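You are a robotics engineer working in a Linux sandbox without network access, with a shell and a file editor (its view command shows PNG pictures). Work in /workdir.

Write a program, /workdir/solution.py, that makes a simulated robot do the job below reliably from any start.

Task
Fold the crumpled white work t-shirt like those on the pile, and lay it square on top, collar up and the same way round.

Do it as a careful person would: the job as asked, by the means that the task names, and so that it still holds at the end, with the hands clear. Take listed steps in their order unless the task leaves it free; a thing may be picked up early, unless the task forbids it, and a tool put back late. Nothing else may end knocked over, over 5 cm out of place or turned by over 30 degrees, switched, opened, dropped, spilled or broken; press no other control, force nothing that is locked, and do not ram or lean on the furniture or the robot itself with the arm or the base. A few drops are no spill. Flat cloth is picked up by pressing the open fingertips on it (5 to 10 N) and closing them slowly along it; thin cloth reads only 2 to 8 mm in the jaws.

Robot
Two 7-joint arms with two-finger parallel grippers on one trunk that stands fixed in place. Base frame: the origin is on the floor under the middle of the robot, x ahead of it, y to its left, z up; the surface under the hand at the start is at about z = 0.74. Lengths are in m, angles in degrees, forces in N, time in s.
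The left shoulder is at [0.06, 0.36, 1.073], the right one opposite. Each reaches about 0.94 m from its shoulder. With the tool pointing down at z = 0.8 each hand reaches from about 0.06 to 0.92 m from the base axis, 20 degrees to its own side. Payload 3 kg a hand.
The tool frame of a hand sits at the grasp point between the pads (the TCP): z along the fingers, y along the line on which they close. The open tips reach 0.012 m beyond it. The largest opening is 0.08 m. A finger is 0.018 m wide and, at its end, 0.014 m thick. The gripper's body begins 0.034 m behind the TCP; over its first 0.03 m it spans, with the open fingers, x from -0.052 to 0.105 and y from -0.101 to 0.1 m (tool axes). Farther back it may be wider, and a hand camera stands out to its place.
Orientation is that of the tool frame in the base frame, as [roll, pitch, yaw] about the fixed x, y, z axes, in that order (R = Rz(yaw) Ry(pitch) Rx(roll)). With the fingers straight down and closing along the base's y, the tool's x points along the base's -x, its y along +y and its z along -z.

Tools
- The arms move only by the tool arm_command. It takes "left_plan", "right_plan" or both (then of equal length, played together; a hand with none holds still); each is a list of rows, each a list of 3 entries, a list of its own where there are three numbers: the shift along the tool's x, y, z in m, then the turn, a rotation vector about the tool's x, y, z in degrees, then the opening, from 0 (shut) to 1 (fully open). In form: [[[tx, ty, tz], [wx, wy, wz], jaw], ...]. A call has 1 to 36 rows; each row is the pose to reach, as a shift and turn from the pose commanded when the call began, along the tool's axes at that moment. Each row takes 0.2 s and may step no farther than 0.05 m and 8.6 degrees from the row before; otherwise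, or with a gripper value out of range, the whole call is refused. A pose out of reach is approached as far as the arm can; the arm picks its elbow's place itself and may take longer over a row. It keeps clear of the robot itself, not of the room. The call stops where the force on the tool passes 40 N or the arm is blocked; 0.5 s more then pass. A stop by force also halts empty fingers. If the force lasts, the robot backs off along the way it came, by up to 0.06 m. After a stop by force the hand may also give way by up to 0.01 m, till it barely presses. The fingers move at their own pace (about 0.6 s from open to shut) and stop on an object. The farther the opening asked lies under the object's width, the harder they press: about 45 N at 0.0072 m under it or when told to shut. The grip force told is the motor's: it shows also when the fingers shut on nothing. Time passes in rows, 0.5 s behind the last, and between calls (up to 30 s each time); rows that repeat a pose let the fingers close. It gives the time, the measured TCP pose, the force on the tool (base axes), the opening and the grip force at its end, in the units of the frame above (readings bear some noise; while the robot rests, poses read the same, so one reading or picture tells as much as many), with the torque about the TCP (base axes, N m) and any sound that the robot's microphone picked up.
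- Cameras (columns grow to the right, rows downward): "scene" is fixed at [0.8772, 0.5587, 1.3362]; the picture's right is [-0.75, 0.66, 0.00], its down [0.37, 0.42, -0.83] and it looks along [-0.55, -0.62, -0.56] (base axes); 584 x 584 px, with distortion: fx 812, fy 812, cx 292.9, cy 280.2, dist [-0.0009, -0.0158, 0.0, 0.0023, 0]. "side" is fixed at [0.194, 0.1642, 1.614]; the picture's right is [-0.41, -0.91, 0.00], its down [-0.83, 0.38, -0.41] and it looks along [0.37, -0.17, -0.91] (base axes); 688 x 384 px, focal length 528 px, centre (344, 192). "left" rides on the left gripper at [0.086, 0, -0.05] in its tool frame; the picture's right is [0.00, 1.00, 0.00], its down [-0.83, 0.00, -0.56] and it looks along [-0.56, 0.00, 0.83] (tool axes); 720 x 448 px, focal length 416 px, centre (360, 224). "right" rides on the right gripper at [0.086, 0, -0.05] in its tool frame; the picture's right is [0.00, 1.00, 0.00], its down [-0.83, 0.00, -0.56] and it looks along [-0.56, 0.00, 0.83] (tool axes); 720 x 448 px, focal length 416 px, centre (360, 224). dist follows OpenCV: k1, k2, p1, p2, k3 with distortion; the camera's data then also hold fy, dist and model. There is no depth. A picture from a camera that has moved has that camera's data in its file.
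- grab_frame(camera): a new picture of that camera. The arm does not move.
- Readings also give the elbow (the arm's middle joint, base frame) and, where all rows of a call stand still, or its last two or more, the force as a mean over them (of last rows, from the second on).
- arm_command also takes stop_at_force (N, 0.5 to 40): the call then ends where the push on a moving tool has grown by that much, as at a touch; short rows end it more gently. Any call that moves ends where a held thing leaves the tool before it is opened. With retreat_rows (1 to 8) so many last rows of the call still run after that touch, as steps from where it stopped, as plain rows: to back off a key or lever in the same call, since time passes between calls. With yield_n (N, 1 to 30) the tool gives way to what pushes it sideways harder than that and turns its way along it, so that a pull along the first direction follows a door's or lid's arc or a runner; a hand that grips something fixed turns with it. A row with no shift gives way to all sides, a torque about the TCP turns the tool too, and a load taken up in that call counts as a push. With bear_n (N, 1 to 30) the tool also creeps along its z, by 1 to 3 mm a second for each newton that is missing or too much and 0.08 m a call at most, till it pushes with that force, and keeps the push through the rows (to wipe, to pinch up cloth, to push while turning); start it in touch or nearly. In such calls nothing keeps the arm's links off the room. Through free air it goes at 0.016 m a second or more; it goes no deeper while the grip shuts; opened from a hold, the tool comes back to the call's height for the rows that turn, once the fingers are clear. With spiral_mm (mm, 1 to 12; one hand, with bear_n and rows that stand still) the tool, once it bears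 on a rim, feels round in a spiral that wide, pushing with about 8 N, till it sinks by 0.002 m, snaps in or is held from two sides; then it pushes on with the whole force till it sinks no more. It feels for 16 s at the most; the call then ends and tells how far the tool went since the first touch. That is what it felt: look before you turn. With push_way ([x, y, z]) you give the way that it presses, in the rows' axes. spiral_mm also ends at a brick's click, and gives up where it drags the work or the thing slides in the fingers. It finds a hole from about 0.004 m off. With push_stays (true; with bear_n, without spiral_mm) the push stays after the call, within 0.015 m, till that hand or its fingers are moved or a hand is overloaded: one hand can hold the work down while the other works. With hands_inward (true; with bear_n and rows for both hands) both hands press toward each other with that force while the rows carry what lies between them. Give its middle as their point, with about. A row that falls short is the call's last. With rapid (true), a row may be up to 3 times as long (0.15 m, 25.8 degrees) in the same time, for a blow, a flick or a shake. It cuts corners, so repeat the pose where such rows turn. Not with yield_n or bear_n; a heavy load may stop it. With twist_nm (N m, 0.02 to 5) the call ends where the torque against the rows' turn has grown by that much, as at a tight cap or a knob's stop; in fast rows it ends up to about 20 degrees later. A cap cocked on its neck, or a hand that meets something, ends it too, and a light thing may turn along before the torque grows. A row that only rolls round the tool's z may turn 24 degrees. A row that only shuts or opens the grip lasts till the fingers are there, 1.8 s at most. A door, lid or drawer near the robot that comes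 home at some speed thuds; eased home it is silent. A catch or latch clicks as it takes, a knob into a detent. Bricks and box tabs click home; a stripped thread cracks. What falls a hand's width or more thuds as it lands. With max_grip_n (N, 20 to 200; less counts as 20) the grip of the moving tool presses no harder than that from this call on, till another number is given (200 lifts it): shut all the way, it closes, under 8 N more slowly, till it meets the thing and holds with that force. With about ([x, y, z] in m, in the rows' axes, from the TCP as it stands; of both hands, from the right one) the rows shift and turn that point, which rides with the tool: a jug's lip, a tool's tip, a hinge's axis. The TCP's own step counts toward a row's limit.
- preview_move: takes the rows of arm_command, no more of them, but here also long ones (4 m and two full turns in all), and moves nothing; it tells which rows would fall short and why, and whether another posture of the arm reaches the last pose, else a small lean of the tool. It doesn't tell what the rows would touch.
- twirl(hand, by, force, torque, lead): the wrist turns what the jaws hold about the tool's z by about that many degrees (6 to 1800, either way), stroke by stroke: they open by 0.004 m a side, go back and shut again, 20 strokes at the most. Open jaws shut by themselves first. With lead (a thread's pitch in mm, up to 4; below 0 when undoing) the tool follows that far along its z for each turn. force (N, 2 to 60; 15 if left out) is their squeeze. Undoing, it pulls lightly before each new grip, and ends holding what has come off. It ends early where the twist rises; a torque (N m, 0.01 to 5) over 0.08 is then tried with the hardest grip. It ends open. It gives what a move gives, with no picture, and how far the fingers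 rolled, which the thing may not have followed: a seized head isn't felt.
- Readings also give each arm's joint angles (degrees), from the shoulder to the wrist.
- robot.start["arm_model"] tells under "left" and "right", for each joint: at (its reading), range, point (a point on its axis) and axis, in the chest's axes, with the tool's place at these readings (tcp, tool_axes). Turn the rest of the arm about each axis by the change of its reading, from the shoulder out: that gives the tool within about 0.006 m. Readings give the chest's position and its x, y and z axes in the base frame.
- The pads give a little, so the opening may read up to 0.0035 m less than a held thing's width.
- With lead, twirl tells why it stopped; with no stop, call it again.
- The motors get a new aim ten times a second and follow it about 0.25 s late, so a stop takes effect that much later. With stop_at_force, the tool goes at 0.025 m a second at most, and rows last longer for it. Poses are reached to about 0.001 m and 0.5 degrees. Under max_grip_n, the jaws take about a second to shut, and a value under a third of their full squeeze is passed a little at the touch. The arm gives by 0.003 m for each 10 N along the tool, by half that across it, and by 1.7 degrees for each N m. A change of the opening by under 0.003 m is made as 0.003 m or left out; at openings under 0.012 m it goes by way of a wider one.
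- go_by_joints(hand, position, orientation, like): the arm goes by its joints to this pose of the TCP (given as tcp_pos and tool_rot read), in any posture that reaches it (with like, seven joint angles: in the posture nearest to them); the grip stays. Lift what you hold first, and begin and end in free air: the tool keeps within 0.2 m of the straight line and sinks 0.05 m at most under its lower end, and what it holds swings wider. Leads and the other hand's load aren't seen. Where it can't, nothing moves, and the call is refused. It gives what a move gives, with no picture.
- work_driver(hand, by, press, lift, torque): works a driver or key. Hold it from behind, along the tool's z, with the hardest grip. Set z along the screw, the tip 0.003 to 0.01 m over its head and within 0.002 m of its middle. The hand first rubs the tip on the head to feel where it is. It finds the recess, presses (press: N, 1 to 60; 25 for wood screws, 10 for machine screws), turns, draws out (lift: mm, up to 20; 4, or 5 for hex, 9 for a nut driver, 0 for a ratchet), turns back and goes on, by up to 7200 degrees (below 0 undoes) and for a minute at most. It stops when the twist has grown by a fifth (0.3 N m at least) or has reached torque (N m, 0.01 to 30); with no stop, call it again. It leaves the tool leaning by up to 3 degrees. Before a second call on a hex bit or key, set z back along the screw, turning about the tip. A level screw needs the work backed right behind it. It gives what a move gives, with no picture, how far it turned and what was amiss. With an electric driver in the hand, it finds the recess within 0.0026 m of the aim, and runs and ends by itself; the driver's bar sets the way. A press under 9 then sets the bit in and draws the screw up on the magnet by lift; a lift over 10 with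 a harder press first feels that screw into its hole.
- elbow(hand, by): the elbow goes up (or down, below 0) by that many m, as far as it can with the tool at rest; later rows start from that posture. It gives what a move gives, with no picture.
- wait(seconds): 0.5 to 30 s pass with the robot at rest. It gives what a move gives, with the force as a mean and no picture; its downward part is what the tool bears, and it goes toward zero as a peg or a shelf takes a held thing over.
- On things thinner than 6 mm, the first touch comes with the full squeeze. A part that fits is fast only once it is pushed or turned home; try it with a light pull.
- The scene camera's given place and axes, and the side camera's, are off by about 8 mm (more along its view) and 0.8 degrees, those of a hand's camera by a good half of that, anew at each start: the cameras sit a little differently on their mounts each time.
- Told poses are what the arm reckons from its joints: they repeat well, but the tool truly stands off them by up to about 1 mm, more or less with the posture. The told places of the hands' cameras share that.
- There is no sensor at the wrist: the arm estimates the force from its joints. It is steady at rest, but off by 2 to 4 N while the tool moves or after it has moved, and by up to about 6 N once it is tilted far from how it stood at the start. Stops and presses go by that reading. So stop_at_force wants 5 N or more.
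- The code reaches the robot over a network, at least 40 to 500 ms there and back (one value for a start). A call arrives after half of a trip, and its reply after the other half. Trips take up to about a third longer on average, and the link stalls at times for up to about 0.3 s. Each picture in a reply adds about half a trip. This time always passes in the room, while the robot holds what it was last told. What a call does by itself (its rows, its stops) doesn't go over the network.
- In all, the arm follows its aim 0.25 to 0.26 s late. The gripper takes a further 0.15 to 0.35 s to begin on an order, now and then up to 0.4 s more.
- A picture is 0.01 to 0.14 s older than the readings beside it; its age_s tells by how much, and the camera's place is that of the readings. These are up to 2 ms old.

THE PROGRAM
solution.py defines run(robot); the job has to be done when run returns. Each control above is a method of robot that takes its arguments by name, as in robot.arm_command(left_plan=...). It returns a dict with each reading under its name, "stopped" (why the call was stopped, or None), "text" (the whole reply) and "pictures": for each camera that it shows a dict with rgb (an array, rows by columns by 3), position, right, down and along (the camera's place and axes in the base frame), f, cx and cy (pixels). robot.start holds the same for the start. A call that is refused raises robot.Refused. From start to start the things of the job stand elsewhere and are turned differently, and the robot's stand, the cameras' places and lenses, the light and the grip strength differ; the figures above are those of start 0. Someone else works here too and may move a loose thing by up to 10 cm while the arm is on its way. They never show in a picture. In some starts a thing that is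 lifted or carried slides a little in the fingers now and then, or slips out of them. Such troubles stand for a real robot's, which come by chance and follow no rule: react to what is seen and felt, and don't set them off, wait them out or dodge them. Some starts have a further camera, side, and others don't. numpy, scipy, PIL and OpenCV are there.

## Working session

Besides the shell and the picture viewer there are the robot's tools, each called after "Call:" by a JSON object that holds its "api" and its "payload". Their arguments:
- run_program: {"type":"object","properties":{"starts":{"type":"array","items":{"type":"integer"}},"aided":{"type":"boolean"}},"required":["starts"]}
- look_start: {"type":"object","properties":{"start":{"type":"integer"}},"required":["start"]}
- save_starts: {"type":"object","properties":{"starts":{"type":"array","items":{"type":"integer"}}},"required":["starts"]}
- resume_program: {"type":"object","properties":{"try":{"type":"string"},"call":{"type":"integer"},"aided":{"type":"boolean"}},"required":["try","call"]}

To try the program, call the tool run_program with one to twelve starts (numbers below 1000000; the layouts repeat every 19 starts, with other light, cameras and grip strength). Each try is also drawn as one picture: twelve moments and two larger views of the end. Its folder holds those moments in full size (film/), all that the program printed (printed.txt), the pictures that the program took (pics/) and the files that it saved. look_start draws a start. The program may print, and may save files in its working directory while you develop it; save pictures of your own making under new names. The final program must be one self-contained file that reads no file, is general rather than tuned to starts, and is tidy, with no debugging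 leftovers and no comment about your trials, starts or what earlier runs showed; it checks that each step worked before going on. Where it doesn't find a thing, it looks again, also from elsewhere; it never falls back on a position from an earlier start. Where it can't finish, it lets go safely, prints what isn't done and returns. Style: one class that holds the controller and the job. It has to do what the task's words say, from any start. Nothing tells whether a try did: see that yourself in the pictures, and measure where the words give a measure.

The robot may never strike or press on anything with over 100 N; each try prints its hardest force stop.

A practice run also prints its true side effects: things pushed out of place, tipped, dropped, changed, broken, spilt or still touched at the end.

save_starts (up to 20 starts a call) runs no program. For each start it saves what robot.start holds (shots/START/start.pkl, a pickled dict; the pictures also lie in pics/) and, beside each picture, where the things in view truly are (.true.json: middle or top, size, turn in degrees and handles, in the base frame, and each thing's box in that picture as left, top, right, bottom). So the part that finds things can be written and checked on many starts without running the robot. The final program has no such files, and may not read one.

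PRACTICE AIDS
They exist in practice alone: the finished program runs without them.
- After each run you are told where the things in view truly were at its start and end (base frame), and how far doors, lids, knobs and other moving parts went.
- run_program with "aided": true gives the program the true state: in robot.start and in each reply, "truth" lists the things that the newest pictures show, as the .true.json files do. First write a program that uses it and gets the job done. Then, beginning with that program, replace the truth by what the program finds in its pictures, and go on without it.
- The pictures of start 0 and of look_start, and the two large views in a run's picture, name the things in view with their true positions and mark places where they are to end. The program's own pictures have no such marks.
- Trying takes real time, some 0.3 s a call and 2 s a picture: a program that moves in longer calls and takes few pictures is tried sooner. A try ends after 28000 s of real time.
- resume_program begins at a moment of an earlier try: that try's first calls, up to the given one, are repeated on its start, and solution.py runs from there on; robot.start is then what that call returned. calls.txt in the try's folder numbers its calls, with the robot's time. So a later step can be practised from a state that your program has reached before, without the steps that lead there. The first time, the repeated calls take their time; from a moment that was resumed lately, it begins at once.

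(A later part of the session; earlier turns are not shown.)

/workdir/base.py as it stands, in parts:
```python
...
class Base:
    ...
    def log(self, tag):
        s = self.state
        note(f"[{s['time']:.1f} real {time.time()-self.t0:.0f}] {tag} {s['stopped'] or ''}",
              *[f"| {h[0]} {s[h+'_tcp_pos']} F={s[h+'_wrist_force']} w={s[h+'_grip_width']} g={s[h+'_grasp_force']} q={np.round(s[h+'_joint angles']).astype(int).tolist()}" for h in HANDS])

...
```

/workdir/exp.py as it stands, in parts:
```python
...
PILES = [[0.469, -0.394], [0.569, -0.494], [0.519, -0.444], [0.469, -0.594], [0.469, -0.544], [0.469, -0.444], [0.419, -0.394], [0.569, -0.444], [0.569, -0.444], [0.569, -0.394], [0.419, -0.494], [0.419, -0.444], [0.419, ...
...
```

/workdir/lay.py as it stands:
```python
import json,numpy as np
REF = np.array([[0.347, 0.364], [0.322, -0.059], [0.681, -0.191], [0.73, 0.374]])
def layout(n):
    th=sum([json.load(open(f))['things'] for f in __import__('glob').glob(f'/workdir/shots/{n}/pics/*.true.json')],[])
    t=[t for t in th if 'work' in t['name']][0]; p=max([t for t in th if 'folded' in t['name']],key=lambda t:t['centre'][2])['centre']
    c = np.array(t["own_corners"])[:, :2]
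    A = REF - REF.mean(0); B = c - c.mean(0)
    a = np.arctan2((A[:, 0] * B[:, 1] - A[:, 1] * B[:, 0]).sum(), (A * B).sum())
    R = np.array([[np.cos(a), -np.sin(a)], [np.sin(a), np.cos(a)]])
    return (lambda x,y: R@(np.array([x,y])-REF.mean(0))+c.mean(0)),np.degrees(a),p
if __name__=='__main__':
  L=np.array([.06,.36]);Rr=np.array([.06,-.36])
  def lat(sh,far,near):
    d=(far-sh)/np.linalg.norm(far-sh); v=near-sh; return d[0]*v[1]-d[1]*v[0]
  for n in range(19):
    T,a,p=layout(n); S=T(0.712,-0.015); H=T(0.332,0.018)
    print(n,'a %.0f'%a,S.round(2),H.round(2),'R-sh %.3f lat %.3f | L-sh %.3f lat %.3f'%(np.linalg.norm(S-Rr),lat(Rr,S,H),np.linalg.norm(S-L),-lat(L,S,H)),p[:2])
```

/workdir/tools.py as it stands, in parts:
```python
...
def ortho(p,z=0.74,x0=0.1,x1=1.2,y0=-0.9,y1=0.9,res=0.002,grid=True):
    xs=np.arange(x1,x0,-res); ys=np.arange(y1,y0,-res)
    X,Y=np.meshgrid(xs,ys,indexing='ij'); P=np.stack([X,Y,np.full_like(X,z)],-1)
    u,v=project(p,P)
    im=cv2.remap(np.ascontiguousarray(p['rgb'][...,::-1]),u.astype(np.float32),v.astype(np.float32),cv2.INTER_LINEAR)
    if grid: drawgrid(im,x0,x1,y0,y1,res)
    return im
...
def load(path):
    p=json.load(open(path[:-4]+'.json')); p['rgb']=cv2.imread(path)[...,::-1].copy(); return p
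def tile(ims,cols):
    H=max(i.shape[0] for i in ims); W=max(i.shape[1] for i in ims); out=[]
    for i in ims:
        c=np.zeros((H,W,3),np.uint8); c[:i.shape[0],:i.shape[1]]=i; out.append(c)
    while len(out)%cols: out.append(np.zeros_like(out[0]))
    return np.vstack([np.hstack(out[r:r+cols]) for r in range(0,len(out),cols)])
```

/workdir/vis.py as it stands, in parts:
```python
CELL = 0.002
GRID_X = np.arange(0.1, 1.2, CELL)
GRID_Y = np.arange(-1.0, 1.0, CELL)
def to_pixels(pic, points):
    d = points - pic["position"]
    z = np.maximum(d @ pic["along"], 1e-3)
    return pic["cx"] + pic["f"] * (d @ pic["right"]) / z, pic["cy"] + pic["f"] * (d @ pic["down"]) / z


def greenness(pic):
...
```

View /workdir/v/o.jpg

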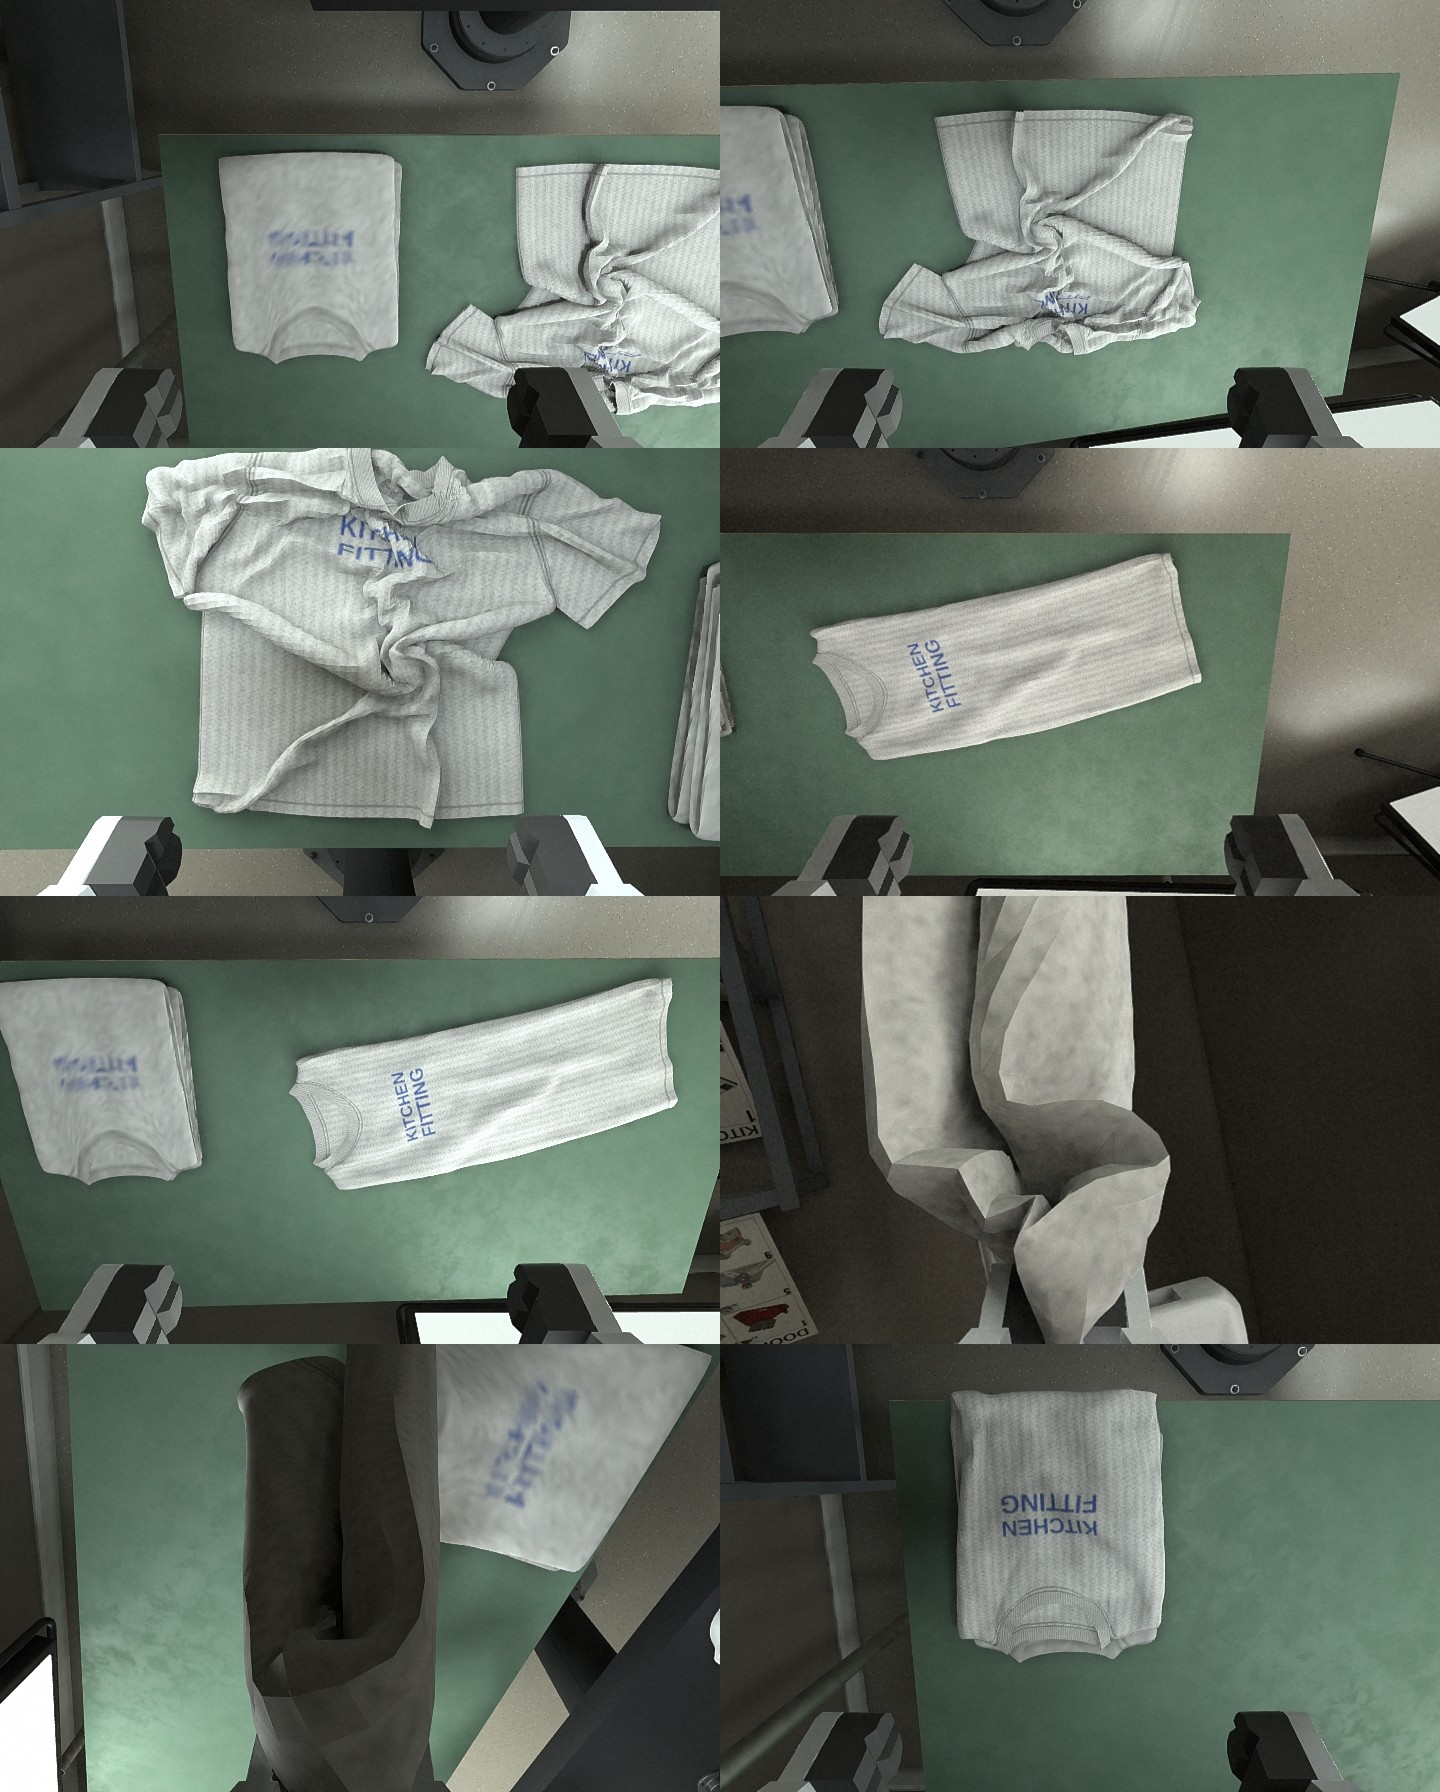

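```bash
mkdir -p /workdir/dev && cd /workdir && cat > cal.py <<'EOF'
import numpy as np, cv2, glob, json, sys, time
from scipy.spatial.transform import Rotation as Rot
from scipy.optimize import least_squares
from tools import load
TABLE=0.74
exec(open('vis.py').read())
X,Y=np.meshgrid(GRID_X,GRID_Y,indexing='ij')
def remount(pic,m):
    R=np.array([pic['right'],pic['down'],pic['along']],float).T
    Q=R@Rot.from_rotvec(m[3:]).as_matrix()
    return {**pic,'position':pic['position']+R@m[:3],'right':Q[:,0],'down':Q[:,1],'along':Q[:,2]}
def rays(pic,uv):
    d=np.outer((uv[:,0]-pic['cx'])/pic['f'],pic['right'])+np.outer((uv[:,1]-pic['cy'])/pic['f'],pic['down'])+pic['along']
    s=d[:,:2]/d[:,2:]
    return pic['position'][:2]+s*(TABLE-pic['position'][2]),s
def flat(pic,h=0.0):
    u,v=(a.astype(np.float32) for a in to_pixels(pic,np.stack([X,Y,np.full_like(X,TABLE+h)],-1)))
    H,W=pic['rgb'].shape[:2]
    ok=(u>2)&(u<W-3)&(v>2)&(v<H-3)&((v<355)|((u>200)&(u<490)))
    g=np.log(pic['rgb'].astype(np.float32).mean(-1)+8)
    return cv2.remap(g,u,v,cv2.INTER_LINEAR),cv2.remap(greenness(pic),u,v,cv2.INTER_LINEAR)>0,ok
def matches(a,b,r=10,s=16):
    (ga,gra,oa),(gb,grb,ob)=flat(a),flat(b)
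    ga,gb=(cv2.GaussianBlur(g,(0,0),0.9)-cv2.GaussianBlur(g,(0,0),5) for g in(ga,gb))
    table=np.zeros(X.shape,np.uint8); cv2.fillConvexPoly(table,cv2.convexHull(cv2.findNonZero(cv2.morphologyEx((gra&grb&oa&ob).astype(np.uint8),cv2.MORPH_OPEN,np.ones((9,9),np.uint8)))),1)
    ok=cv2.erode((oa&ob).astype(np.uint8),np.ones((2*r+9,2*r+9),np.uint8))&cv2.erode(table,np.ones((2*r+1,2*r+1),np.uint8))
    ok[:r+s]=ok[-r-s:]=ok[:,:r+s]=ok[:,-r-s:]=0
    out=[]
    for j,i in cv2.goodFeaturesToTrack(ga,600,0.0005,9,mask=ok,blockSize=7)[:,0].astype(int):
        c=cv2.matchTemplate(gb[i-r-s:i+r+s+1,j-r-s:j+r+s+1],ga[i-r:i+r+1,j-r:j+r+1],cv2.TM_CCOEFF_NORMED)
        p,q=np.unravel_index(c.argmax(),c.shape)
        if c[p,q]<0.6 or not(0<p<2*s and 0<q<2*s): continue
        d=[0.5*(m-n)/(m-2*c[p,q]+n-1e-9) for m,n in((c[p-1,q],c[p+1,q]),(c[p,q-1],c[p,q+1]))]
        P=np.array([X[i,j],Y[i,j],TABLE]); Q=P+CELL*np.array([p-s+d[0],q-s+d[1],0])
        out.append([*to_pixels(a,P),*to_pixels(b,Q),gra[i-r:i+r+1,j-r:j+r+1].all(),c[p,q]])
    return np.array(out,float)
def fit(pairs):
    prior=np.array([0.004]*3+[0.008]*3)
    def res(m):
        out=[]
        for a,b,M in pairs:
            (p,s),(q,t)=rays(remount(a,m),M[:,:2]),rays(remount(b,m),M[:,2:4])
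            d=s-t; n=np.linalg.norm(d,axis=1,keepdims=True)+1e-9; e=d/n
            r=p-q+d*np.where(M[:,4:5]>0,0,0.012)
            out+= [(r*e).sum(1)/np.hypot(0.001,n[:,0]*np.where(M[:,4]>0,0,0.02)),(r[:,0]*e[:,1]-r[:,1]*e[:,0])/0.001]
        return np.concatenate(out)
    m=np.zeros(6)
    for scale in(8,3,1.5,1):
        m=least_squares(lambda m:np.r_[(lambda r:np.sign(r)*np.sqrt(np.log1p((r/scale)**2))*scale)(res(m))*0.3,m/prior],m,x_scale=prior).x
    r=res(m)
    return m,(abs(r)<1.5).mean()
def pic(run,i):
    p=load(glob.glob(f'{run}/pics/{i:03d}_*.png')[0])
    for k in('position','right','down','along'): p[k]=np.array(p[k])
    return p
if __name__=='__main__':
  for run in sorted(glob.glob('runs/012_*')):
    f=sorted(p for p in glob.glob(run+'/pics/*_right.png') if '/000' not in p)[:3]
    C,A,B=[pic(run,int(p.split('/')[-1][:3])) for p in f]
    t=time.time()
    pairs=[(a,b,matches(a,b)) for a,b in((A,B),(C,A),(C,B))]
    m,q=fit(pairs); m2,q2=fit(pairs[:2])
    print(run,[(len(M),int(M[:,4].sum())) for _,_,M in pairs],(m[:3]*1000).round(1),np.degrees(m[3:]).round(2),round(q,2),'|',(m2[:3]*1000).round(1),np.degrees(m2[3:]).round(2),'t %.1f'%(time.time()-t))
    np.save(f'dev/m_{run[5:]}.npy',m)
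EOF
python3 cal.py
```

```text
runs/012_start19 [(341, 58), (201, 39), (50, 11)] [ 3.  -0.1 -2. ] [ 0.39  0.2  -0.  ] 0.74 | [ 3.  -0.1 -1.9] [ 0.38  0.2  -0.  ] t 0.7
runs/012_start20 [(358, 29), (215, 23), (105, 10)] [ 3.3 -0.9  1.6] [-0.15  0.21  0.13] 0.73 | [ 3.1 -1.3  1.6] [-0.16  0.22  0.13] t 0.8
runs/012_start21 [(370, 57), (218, 43), (83, 10)] [-0.9  1.5  0.4] [-0.03  0.22 -0.55] 0.73 | [-1.   1.5  0.3] [-0.03  0.22 -0.55] t 0.6
runs/012_start22 [(293, 22), (324, 21), (174, 1)] [ 1.5  0.1 -0.9] [-0.2  -0.22  0.34] 0.76 | [ 1.6  0.4 -0.5] [-0.19 -0.23  0.35] t 0.7
runs/012_start23 [(297, 41), (315, 12), (72, 0)] [-3.3  4.6  3.6] [-0.46 -0.08  0.07] 0.71 | [-3.4  4.8  4.3] [-0.44 -0.08  0.08] t 0.8
runs/012_start25 [(345, 72), (226, 49), (80, 12)] [-1.1  2.7 -2.2] [ 0.18 -0.33 -0.74] 0.76 | [-1.1  2.5 -2.2] [ 0.17 -0.33 -0.74] t 0.7
runs/012_start26 [(359, 23), (197, 22), (63, 6)] [0.5 1.4 3.5] [-0.18  0.15  0.65] 0.74 | [0.2 0.6 3.2] [-0.21  0.18  0.63] t 0.7
runs/012_start27 [(199, 12), (205, 27), (58, 17)] [ 2.6 -3.9 -2.3] [0.63 0.13 0.33] 0.73 | [ 2.5 -3.8 -2.4] [0.64 0.15 0.33] t 0.7
runs/012_start28 [(297, 38), (254, 87), (82, 27)] [-4.1  0.6 -3.6] [-0.1   0.13  0.89] 0.74 | [-4.2  0.4 -3.7] [-0.11  0.14  0.88] t 0.7
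runs/012_start31 [(272, 35), (211, 37), (80, 7)] [-0.1  3.7  5.5] [-0.49  0.01  0.  ] 0.73 | [-0.1  3.7  5.5] [-0.49  0.    0.  ] t 0.7
runs/012_start32 [(389, 73), (247, 54), (63, 17)] [-2.9 -1.5  2.2] [ 0.15 -0.35  0.21] 0.72 | [-2.8 -1.3  2.6] [ 0.17 -0.35  0.22] t 0.8
runs/012_start33 [(323, 29), (188, 33), (69, 5)] [ 2.   2.7 10. ] [-0.43  0.32  0.29] 0.72 | [1.9 2.  9.6] [-0.47  0.33  0.27] t 0.7
```

```bash
cd /workdir && cat > cal2.py <<'EOF'
from cal import *
from lay import layout
exec(open('exp.py').read().split('def view')[0].split('CENTRES')[0].split('def up')[0]); PILES=eval([l for l in open('exp.py') if l.startswith('PILES')][0].split('=')[1])
np.set_printoptions(suppress=True,linewidth=200)
print([t for t in json.load(open('shots/1/pics/000_side.true.json'))['things'] if 'shirt' in t['name']])
for run in sorted(glob.glob('runs/012_*')):
    n=int(run.split('start')[1])%19
    f=sorted(p for p in glob.glob(run+'/pics/*_right.png') if '/000' not in p)[:3]
    C,A,B=[pic(run,int(p.split('/')[-1][:3])) for p in f]
    m=np.load(f'dev/m_{run[5:]}.npy'); px,py=PILES[n]
    t=[t for t in sum([json.load(open(f))['things'] for f in glob.glob(f'shots/{n}/pics/*.true.json')],[]) if 'work' in t['name']][0]
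    c=np.array(t['own_corners'][1])
    row=[]
    for mm in(0*m,m):
        g,gr,ok=flat(remount(C,mm),0.03)
        w=(~gr&ok&(abs(X-px)<0.22)&(abs(Y-py)<0.17)).astype(np.uint8)
        w=cv2.morphologyEx(w,cv2.MORPH_OPEN,np.ones((5,5),np.uint8))>0
        s=w&(abs(X-px)<0.1); s2=w&(abs(Y-py)<0.09)
        row+=[np.array([X[s2].max()-px,np.median([Y[i][s[i]].min() for i in np.flatnonzero(s.any(1))])-py,np.median([Y[i][s[i]].max() for i in np.flatnonzero(s.any(1))])-py])*1000]
        for V in(A,B):
            g,gr,ok=flat(remount(V,mm),c[2]-0.74)
            w=~gr&ok&(np.hypot(X-c[0],Y-c[1])<0.035)
            k=np.argmin(X[w]+Y[w]); row+=[np.array([X[w][k]-c[0],Y[w][k]-c[1]])*1000]
    print(run[5:],*[r.round(0) for r in row[:3]],'|',*[r.round(0) for r in row[3:]])
EOF
python3 cal2.py
```

```text
[{'name': 'white work t-shirt', 'centre': [0.666, 0.024, 0.752], 'corners': [[0.412, -0.166, 0.742], [0.771, -0.299, 0.742], [0.826, 0.271, 0.749], [0.43, 0.258, 0.742]], 'top_z': 0.795, 'own_corners': [[0.43, 0.258, 0.742], [0.412, -0.166, 0.742], [0.774, -0.291, 0.757], [0.813, 0.274, 0.741]], 'lies_open': 0.55, 'neck': [0.819, 0.005, 0.745], 'box': [126, 70, 460, 384]}, {'name': 'folded white t-shirt', 'centre': [0.569, -0.494, 0.769], 'size': [0.286, 0.372, 0.02], 'yaw': -89.0, 'tilt': 0, 'foot_top_z': [0.76, 0.779], 'box': [446, 11, 599, 205]}, {'name': 'folded white t-shirt', 'centre': [0.586, -0.489, 0.749], 'size': [0.286, 0.372, 0.02], 'yaw': -91.0, 'tilt': 0, 'foot_top_z': [0.736, 0.762], 'box': [440, 51, 564, 208]}]
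012_start19 [ 179. -144.  130.] [ 4. -5.] [-8.  7.] | [ 173. -140.  136.] [-2.  1.] [-2. -1.]
012_start20 [ 173. -146.  134.] [-2. -4.] [14.  6.] | [ 173. -140.  140.] [0. 0.] [14.  0.]
012_start21 [ 173. -142.  138.] [-5.  4.] [-3.  6.] | [ 175. -140.  138.] [-1.  2.] [-3.  2.]Traceback (most recent call last):
  File "/workdir/cal2.py", line 23, in <module>
    k=np.argmin(X[w]+Y[w]); row+=[np.array([X[w][k]-c[0],Y[w][k]-c[1]])*1000]
    return _wrapfunc(a, 'argmin', axis=axis, out=out, **kwds)
    return bound(*args, **kwds)
ValueError: attempt to get argmin of an empty sequence
```

```bash
cd /workdir && sed -i 's/            k=np.argmin(X\[w\]+Y\[w\]); row/            w[0,0]|=not w.any(); k=np.argmin(X[w]+Y[w]); row/' cal2.py && python3 cal2.py | tail -12; python3 - <<'EOF'
import json,glob
for n in range(19):
    th=sum([json.load(open(f))['things'] for f in glob.glob(f'/workdir/shots/{n}/pics/*.true.json')],[])
    s=sorted({(tuple(t['centre']),t['yaw'],tuple(t['size'])) for t in th if 'folded' in t['name']},key=lambda t:-t[0][2])
    print(n,s,sorted({t['name'] for t in th if 'shirt' not in t['name']}))
EOF
```

```text
012_start19 [ 179. -144.  130.] [ 4. -5.] [-8.  7.] | [ 173. -140.  136.] [-2.  1.] [-2. -1.]
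012_start20 [ 173. -146.  134.] [-2. -4.] [14.  6.] | [ 173. -140.  140.] [0. 0.] [14.  0.]
012_start21 [ 173. -142.  138.] [-5.  4.] [-3.  6.] | [ 175. -140.  138.] [-1.  2.] [-3.  2.]
012_start22 [ 173. -138.  144.] [0. 1.] [-210. -739.] | [ 173. -140.  144.] [-2.  3.] [-210. -739.]
012_start23 [ 165. -138.  146.] [-13.   4.] [-215. -764.] | [ 175. -140.  142.] [-3.  2.] [-215. -764.]
012_start25 [ 177. -132.  146.] [ 1. 15.] [27.  1.] | [ 179. -138.  140.] [1. 5.] [25.  1.]
012_start26 [ 175. -142.  136.] [-1. -6.] [-1. 18.] | [ 175. -140.  138.] [1. 0.] [13.  0.]
012_start27 [ 185. -142.  136.] [8. 0.] [-18.  14.] | [ 171. -138.  140.] [-4.  4.] [-10.  12.]
012_start28 [ 165. -136.  140.] [-3.  5.] [-1. -1.] | [ 167. -142.  138.] [-3.  3.] [-7.  5.]
012_start31 [ 167. -142.  142.] [-15.   0.] [-203. -764.] | [ 177. -142.  142.] [-3.  0.] [-203. -764.]
012_start32 [ 181. -136.  146.] [3. 7.] [-7.  1.] | [ 175. -142.  140.] [ 1. -1.] [-3. 11.]
012_start33 [ 169. -150.  134.] [-11. -11.] [-267. -841.] | [ 175. -142.  140.] [-1. -1.] [-267. -841.]
0 [((0.469, -0.394, 0.769), -89.0, (0.286, 0.372, 0.02)), ((0.486, -0.389, 0.749), -91.0, (0.286, 0.372, 0.02))] []
1 [((0.569, -0.494, 0.769), -89.0, (0.286, 0.372, 0.02)), ((0.586, -0.489, 0.749), -91.0, (0.286, 0.372, 0.02))] []
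2 [((0.519, -0.444, 0.769), -89.0, (0.286, 0.372, 0.02)), ((0.536, -0.439, 0.749), -91.0, (0.286, 0.372, 0.02))] []
3 [((0.469, -0.594, 0.769), -89.0, (0.286, 0.372, 0.02)), ((0.486, -0.589, 0.749), -91.0, (0.286, 0.372, 0.02))] []
4 [((0.469, -0.544, 0.769), -89.0, (0.286, 0.372, 0.02)), ((0.486, -0.539, 0.749), -91.0, (0.286, 0.372, 0.02))] []
5 [((0.469, -0.444, 0.769), -89.0, (0.286, 0.372, 0.02)), ((0.486, -0.439, 0.749), -91.0, (0.286, 0.372, 0.02))] []
6 [((0.419, -0.394, 0.769), -89.0, (0.286, 0.372, 0.02)), ((0.436, -0.389, 0.749), -91.0, (0.286, 0.372, 0.02))] []
7 [((0.569, -0.444, 0.769), -89.0, (0.286, 0.372, 0.02)), ((0.586, -0.439, 0.749), -91.0, (0.286, 0.372, 0.02))] []
8 [((0.569, -0.444, 0.769), -89.0, (0.286, 0.372, 0.02)), ((0.586, -0.439, 0.749), -91.0, (0.286, 0.372, 0.02))] []
9 [((0.569, -0.394, 0.769), -89.0, (0.286, 0.372, 0.02)), ((0.586, -0.389, 0.749), -91.0, (0.286, 0.372, 0.02))] []
10 [((0.419, -0.494, 0.769), -89.0, (0.286, 0.372, 0.02)), ((0.436, -0.489, 0.749), -91.0, (0.286, 0.372, 0.02))] []
11 [((0.419, -0.444, 0.769), -89.0, (0.286, 0.372, 0.02)), ((0.436, -0.439, 0.749), -91.0, (0.286, 0.372, 0.02))] []
12 [((0.419, -0.544, 0.769), -89.0, (0.286, 0.372, 0.02)), ((0.436, -0.539, 0.749), -91.0, (0.286, 0.372, 0.02))] []
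13 [] []
14 [((0.519, -0.494, 0.769), -89.0, (0.286, 0.372, 0.02)), ((0.536, -0.489, 0.749), -91.0, (0.286, 0.372, 0.02))] []
15 [((0.469, -0.444, 0.769), -89.0, (0.286, 0.372, 0.02)), ((0.486, -0.439, 0.749), -91.0, (0.286, 0.372, 0.02))] []
16 [((0.419, -0.444, 0.769), -89.0, (0.286, 0.372, 0.02))] []
17 [((0.469, -0.494, 0.769), -89.0, (0.286, 0.372, 0.02)), ((0.486, -0.489, 0.749), -91.0, (0.286, 0.372, 0.02))] []
18 [((0.419, -0.444, 0.769), -89.0, (0.286, 0.372, 0.02)), ((0.436, -0.439, 0.749), -91.0, (0.286, 0.372, 0.02))] []
```

```bash
cd /workdir && cat > cal3.py <<'EOF'
from cal import *
import tools
PILES=eval([l for l in open('exp.py') if l.startswith('PILES')][0].split('=')[1])
ims=[]
for s,ids in((19,[2,4]),(25,[2,4]),(31,[2]),(20,[2])):
    run=f'runs/012_start{s}'; m=np.load(f'dev/m_{run[5:]}.npy'); px,py=PILES[s%19]
    for i in ids:
        p=remount(pic(run,i),m); X0,X1,Y0,Y1=px-0.24,px+0.24,py-0.19,py+0.19; res=0.0008
        im=tools.ortho(p,0.772,X0,X1,Y0,Y1,res,False)
        cv2.rectangle(im,(int((Y1-py-0.143)/res),int((X1-px-0.186)/res)),(int((Y1-py+0.143)/res),int((X1-px+0.186)/res)),(0,255,255),1)
        cv2.putText(im,f'{s} cam {p["position"][0]-px:.2f} {p["position"][1]-py:.2f}',(5,20),0,0.6,(0,0,255),2); ims.append(im)
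cv2.imwrite('v/o.jpg',tools.tile(ims,3),[1,90])
EOF
python3 cal3.py
```

```text
(no output)
```

View /workdir/v/o.jpg

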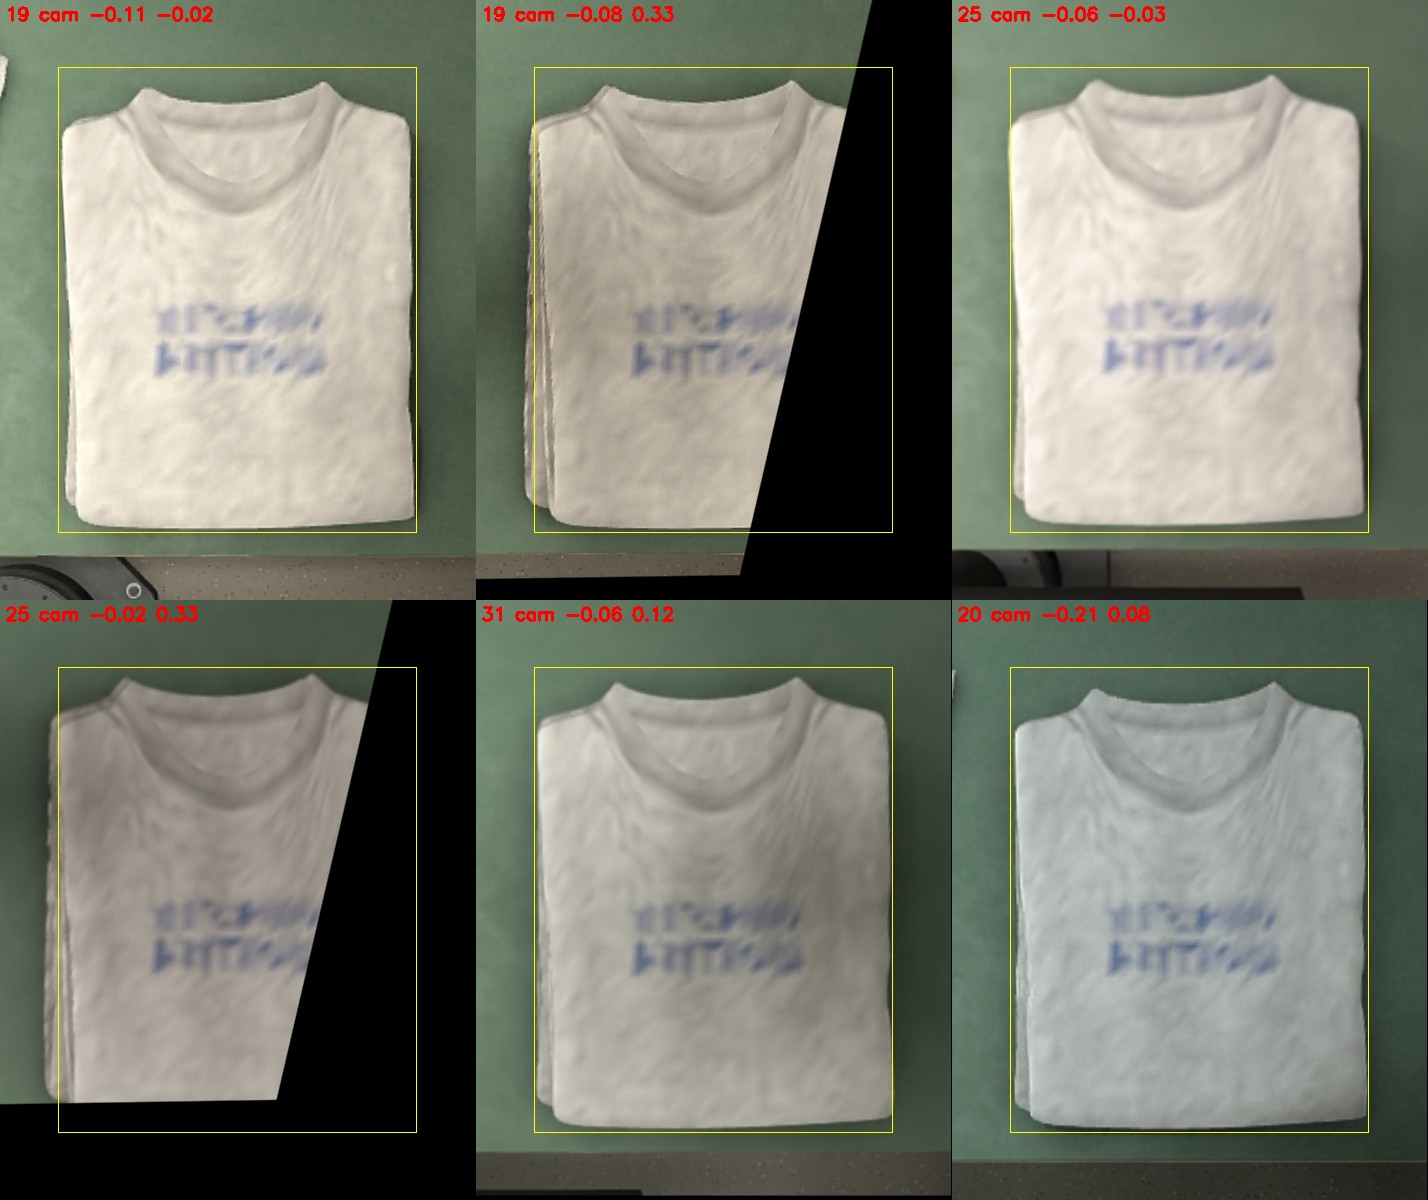

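```bash
cd /workdir && grep -h truth runs/012_start20/log.txt | tail -2; cat runs/012_start20/printed.txt | tail -12; cat > cal4.py <<'EOF'
from cal import *
import tools
PILES=eval([l for l in open('exp.py') if l.startswith('PILES')][0].split('=')[1])
ims=[]
for run in sorted(glob.glob('runs/012_*')):
    s=int(run.split('start')[1]); m=np.load(f'dev/m_{run[5:]}.npy'); px,py=PILES[s%19]
    i=int(sorted(glob.glob(run+'/pics/*_right.png'))[-1].split('/')[-1][:3])
    p=remount(pic(run,i),m); X0,X1,Y0,Y1=px-0.24,px+0.24,py-0.19,py+0.19; res=0.00105
    im=tools.ortho(p,0.79,X0,X1,Y0,Y1,res,False)
    cv2.rectangle(im,(int((Y1-py-0.143)/res),int((X1-px-0.186)/res)),(int((Y1-py+0.143)/res),int((X1-px+0.186)/res)),(0,255,255),1)
    cv2.putText(im,f'{s}',(5,20),0,0.6,(0,0,255),2); ims.append(im)
cv2.imwrite('v/o.jpg',tools.tile(ims,4),[1,90])
EOF
python3 cal4.py
```

```text
   truth {'centre': [0.726, -0.427, 1.03], 'corners': [[0.66, -0.3, 1.103], [0.708, -0.578, 0.922], [0.829, -0.492, 0.917], [0.707, -0.288, 1.112]], 'top_z': 1.223, 'own_corners': [[0.704, -0.405, 0.866], [0.72, -0.492, 0.904], [0.733, -0.426, 0.914], [0.704, -0.371, 0.936]], 'lies_open': 0.08, 'neck': [0.745, -0.481, 0.859]}
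   truth {'centre': [0.518, -0.497, 0.792], 'corners': [[0.363, -0.368, 0.793], [0.367, -0.635, 0.794], [0.7, -0.645, 0.788], [0.684, -0.353, 0.788]], 'top_z': 0.825, 'own_corners': [[0.635, -0.426, 0.781], [0.635, -0.532, 0.781], [0.635, -0.477, 0.787], [0.58, -0.418, 0.789]], 'lies_open': 0.29, 'neck': [0.703, -0.508, 0.781]}
```

View /workdir/v/o.jpg

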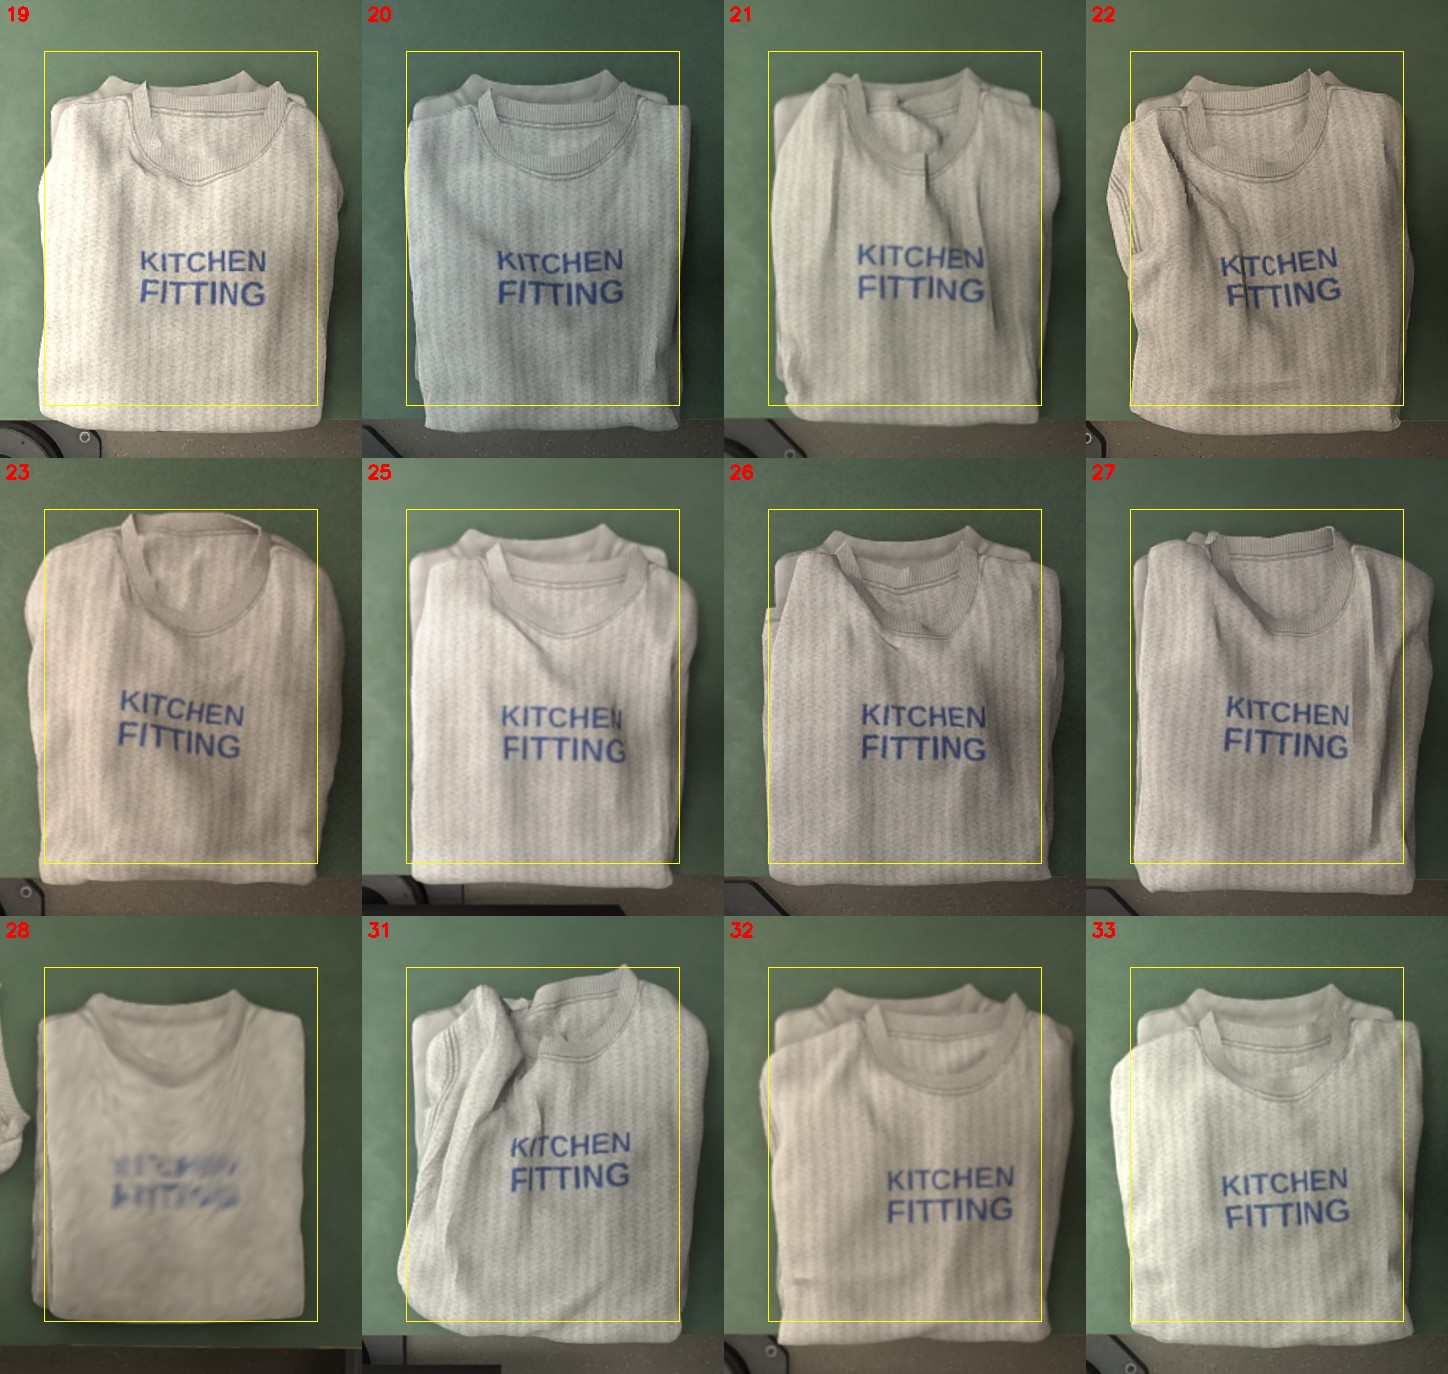

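```bash
cd /workdir && cat > cal5.py <<'EOF'
from cal import *
import tools
ims=[]
for run in sorted(glob.glob('runs/012_*')):
    s=int(run.split('start')[1]); m=np.load(f'dev/m_{run[5:]}.npy')
    f=sorted(glob.glob(run+'/pics/*_left.png'))[1]; i=int(f.split('/')[-1][:3])+1
    p=remount(pic(run,i),m); res=0.0012
    u=np.array([np.cos(np.radians(12)),np.sin(np.radians(12))]); v=np.array([-u[1],u[0]]); B=np.array([0.55,-0.17])
    a,b=np.meshgrid(np.arange(0.35,-0.08,-res)[::1],np.arange(-0.08,0.7,res))
    P=B+a[...,None]*u+b[...,None]*v; P=np.dstack([P,np.full(a.shape,0.75)])
    U,V=to_pixels(p,P); im=cv2.remap(np.ascontiguousarray(p['rgb'][...,::-1]),U.astype(np.float32),V.astype(np.float32),cv2.INTER_CUBIC)
    for d in(0,0.27): cv2.line(im,(int((0.35-d)/res),0),(int((0.35-d)/res),999),(0,255,255),1)
    cv2.putText(im,f'{s} '+open(run+'/log.txt').readline().strip()[2:].replace("'",""),(5,20),0,0.5,(0,0,255),1); ims.append(im)
cv2.imwrite('v/o.jpg',tools.tile(ims,4),[1,90])
EOF
python3 cal5.py
```

```text
(no output)
```

View /workdir/v/o.jpg

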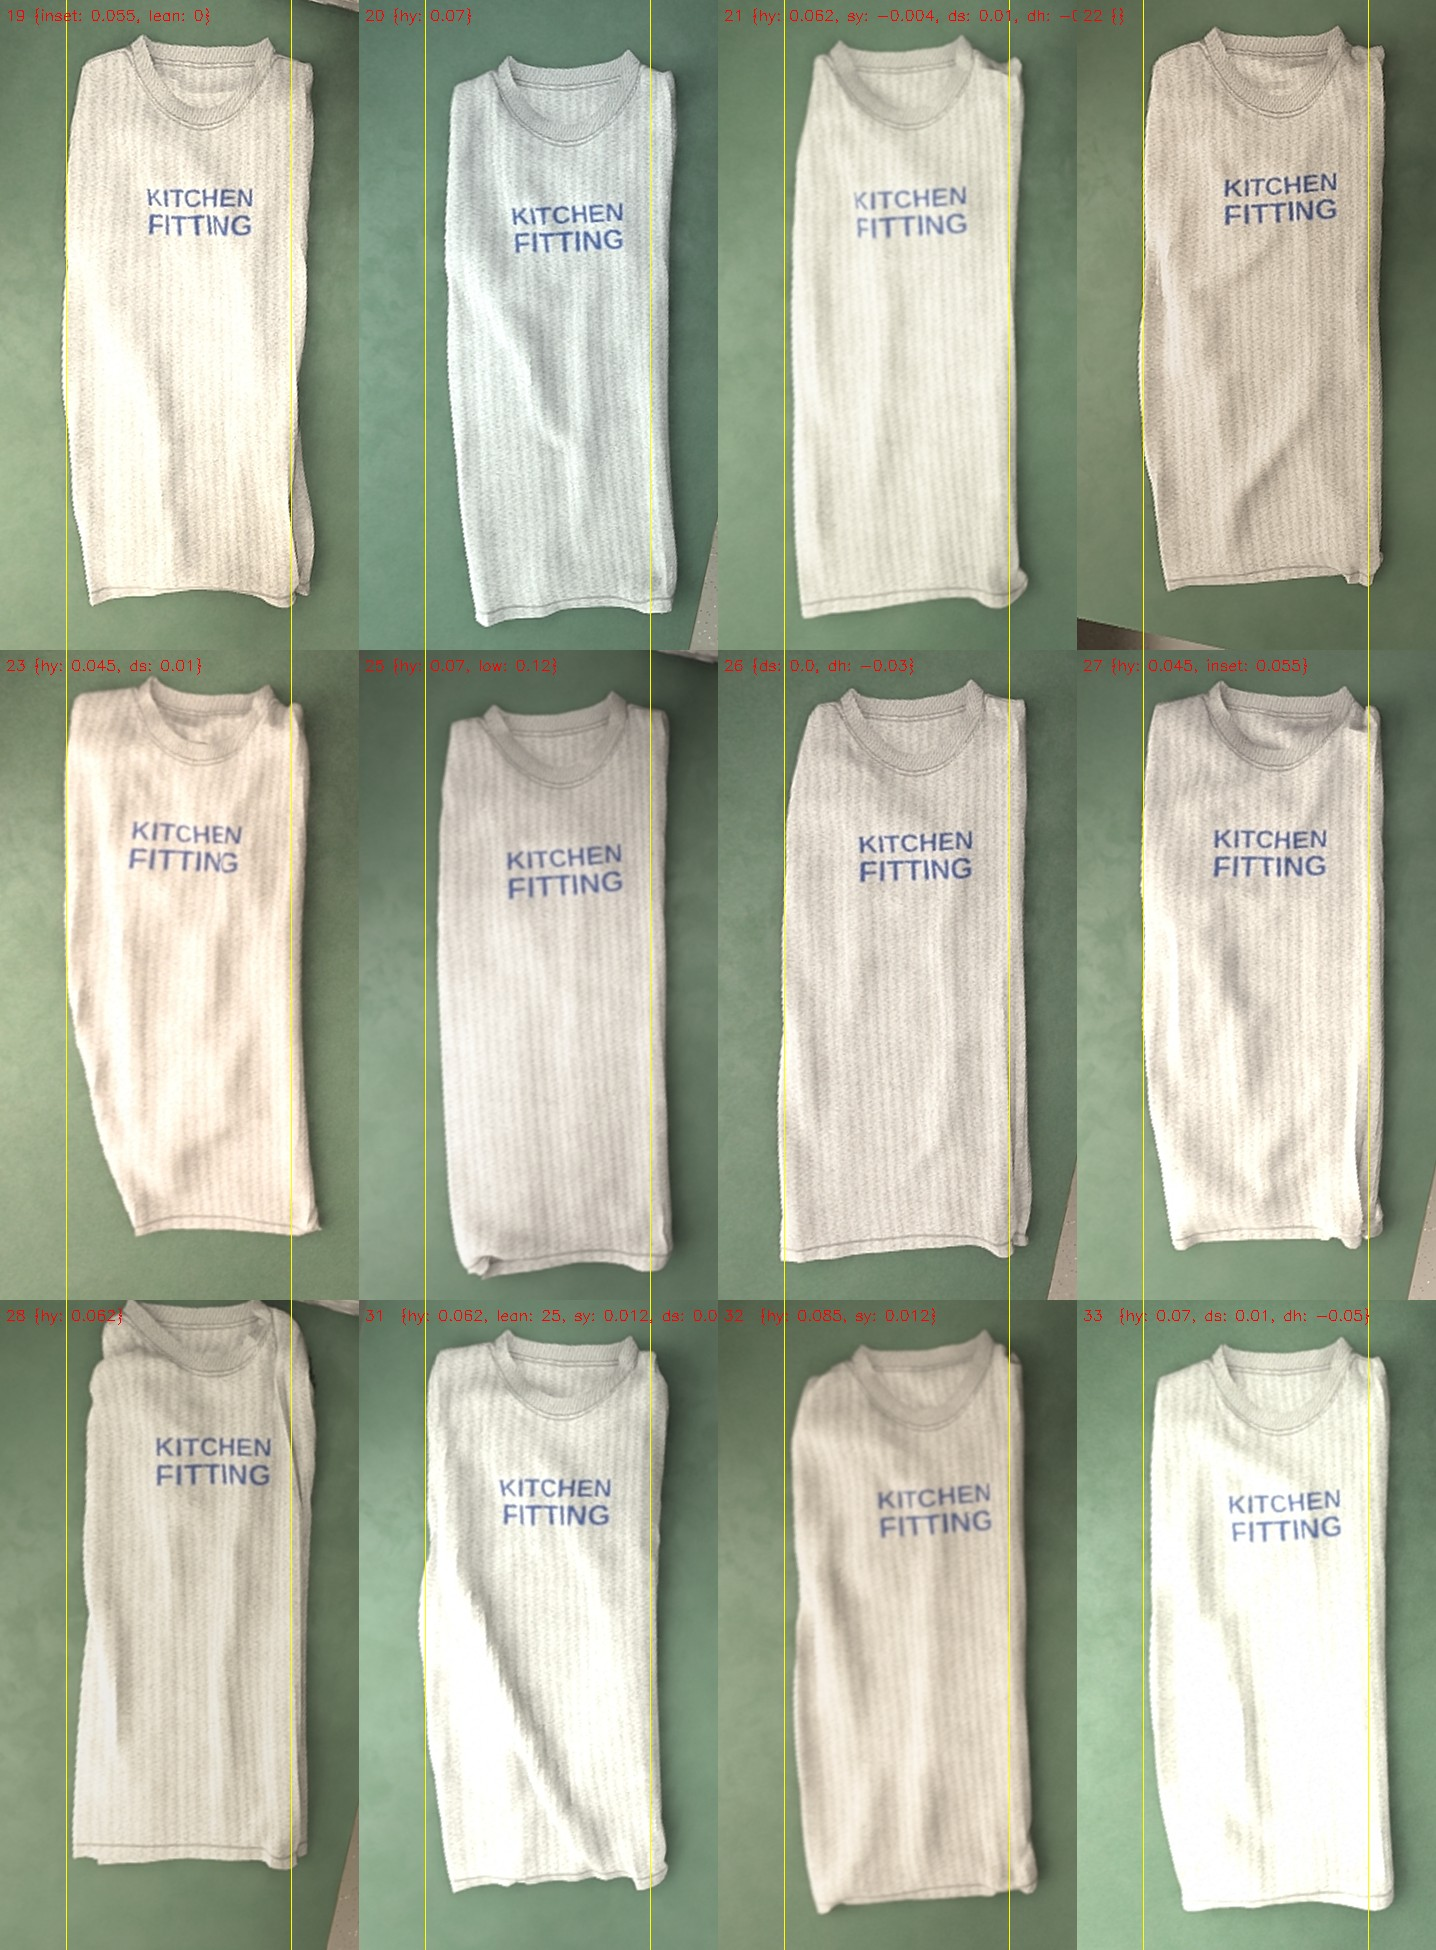

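```bash
cd /workdir && python3 - <<'EOF'
from tools import *
import glob
ims=[]
for run in sorted(glob.glob('runs/012_*')):
    f=sorted(glob.glob(run+'/pics/*_scene.png'))[-1]
    im=cv2.resize(cv2.imread(f),(360,360),interpolation=cv2.INTER_AREA); cv2.putText(im,run[-2:],(5,20),0,0.6,(0,0,255),2); ims.append(im)
cv2.imwrite('v/o.jpg',tile(ims,4),[1,90])
EOF
ls runs/012_start21/film; grep -h "hang\|pinch" runs/012_start21/log.txt | cut -c1-260
```

```text
00_0s.png
01_8s.png
02_21s.png
03_29s.png
04_39s.png
05_44s.png
06_59s.png
07_63s.png
08_69s.png
09_74s.png
10_81s.png
11_85s.png
[20.7 real 136] pinch  | l [0.3725, 0.0087, 0.7573] F=[1.3, -0.4, 6.6] w=0.0081 g=5.9 q=[32, 27, 12, 140, -22, 14, -17] | r [0.7563, -0.0005, 0.7579] F=[-0.4, 0.5, 7.7] w=0.0068 g=4.2 q=[17, 73, 20, 50, -22, 60, -153]
[59.2 real 619] pinch  | l [0.6944, 0.1999, 0.7578] F=[1.1, -0.4, 6.8] w=0.0064 g=13.9 q=[-20, 60, 42, 88, -38, 58, -135] | r [0.521, 0.1648, 0.7586] F=[-2.4, 0.3, 6.8] w=0.0079 g=13.6 q=[38, 50, 12, 95, -34, 29, 62]
   hang 0.39 tilt 6 dy 0.0
   hang 0.35 tilt 3 dy 0.0
   hang 0.3 tilt 0 dy 0.0
   hang 0.25 tilt 0 dy 0.0
   hang 0.2 tilt 0 dy 0.0
   hang 0.15 tilt 0 dy 0.0
   hang 0.1 tilt 0 dy 0.0
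   hang 0.05 tilt 0 dy 0.0
   hang 0 tilt 0 dy 0.0
```

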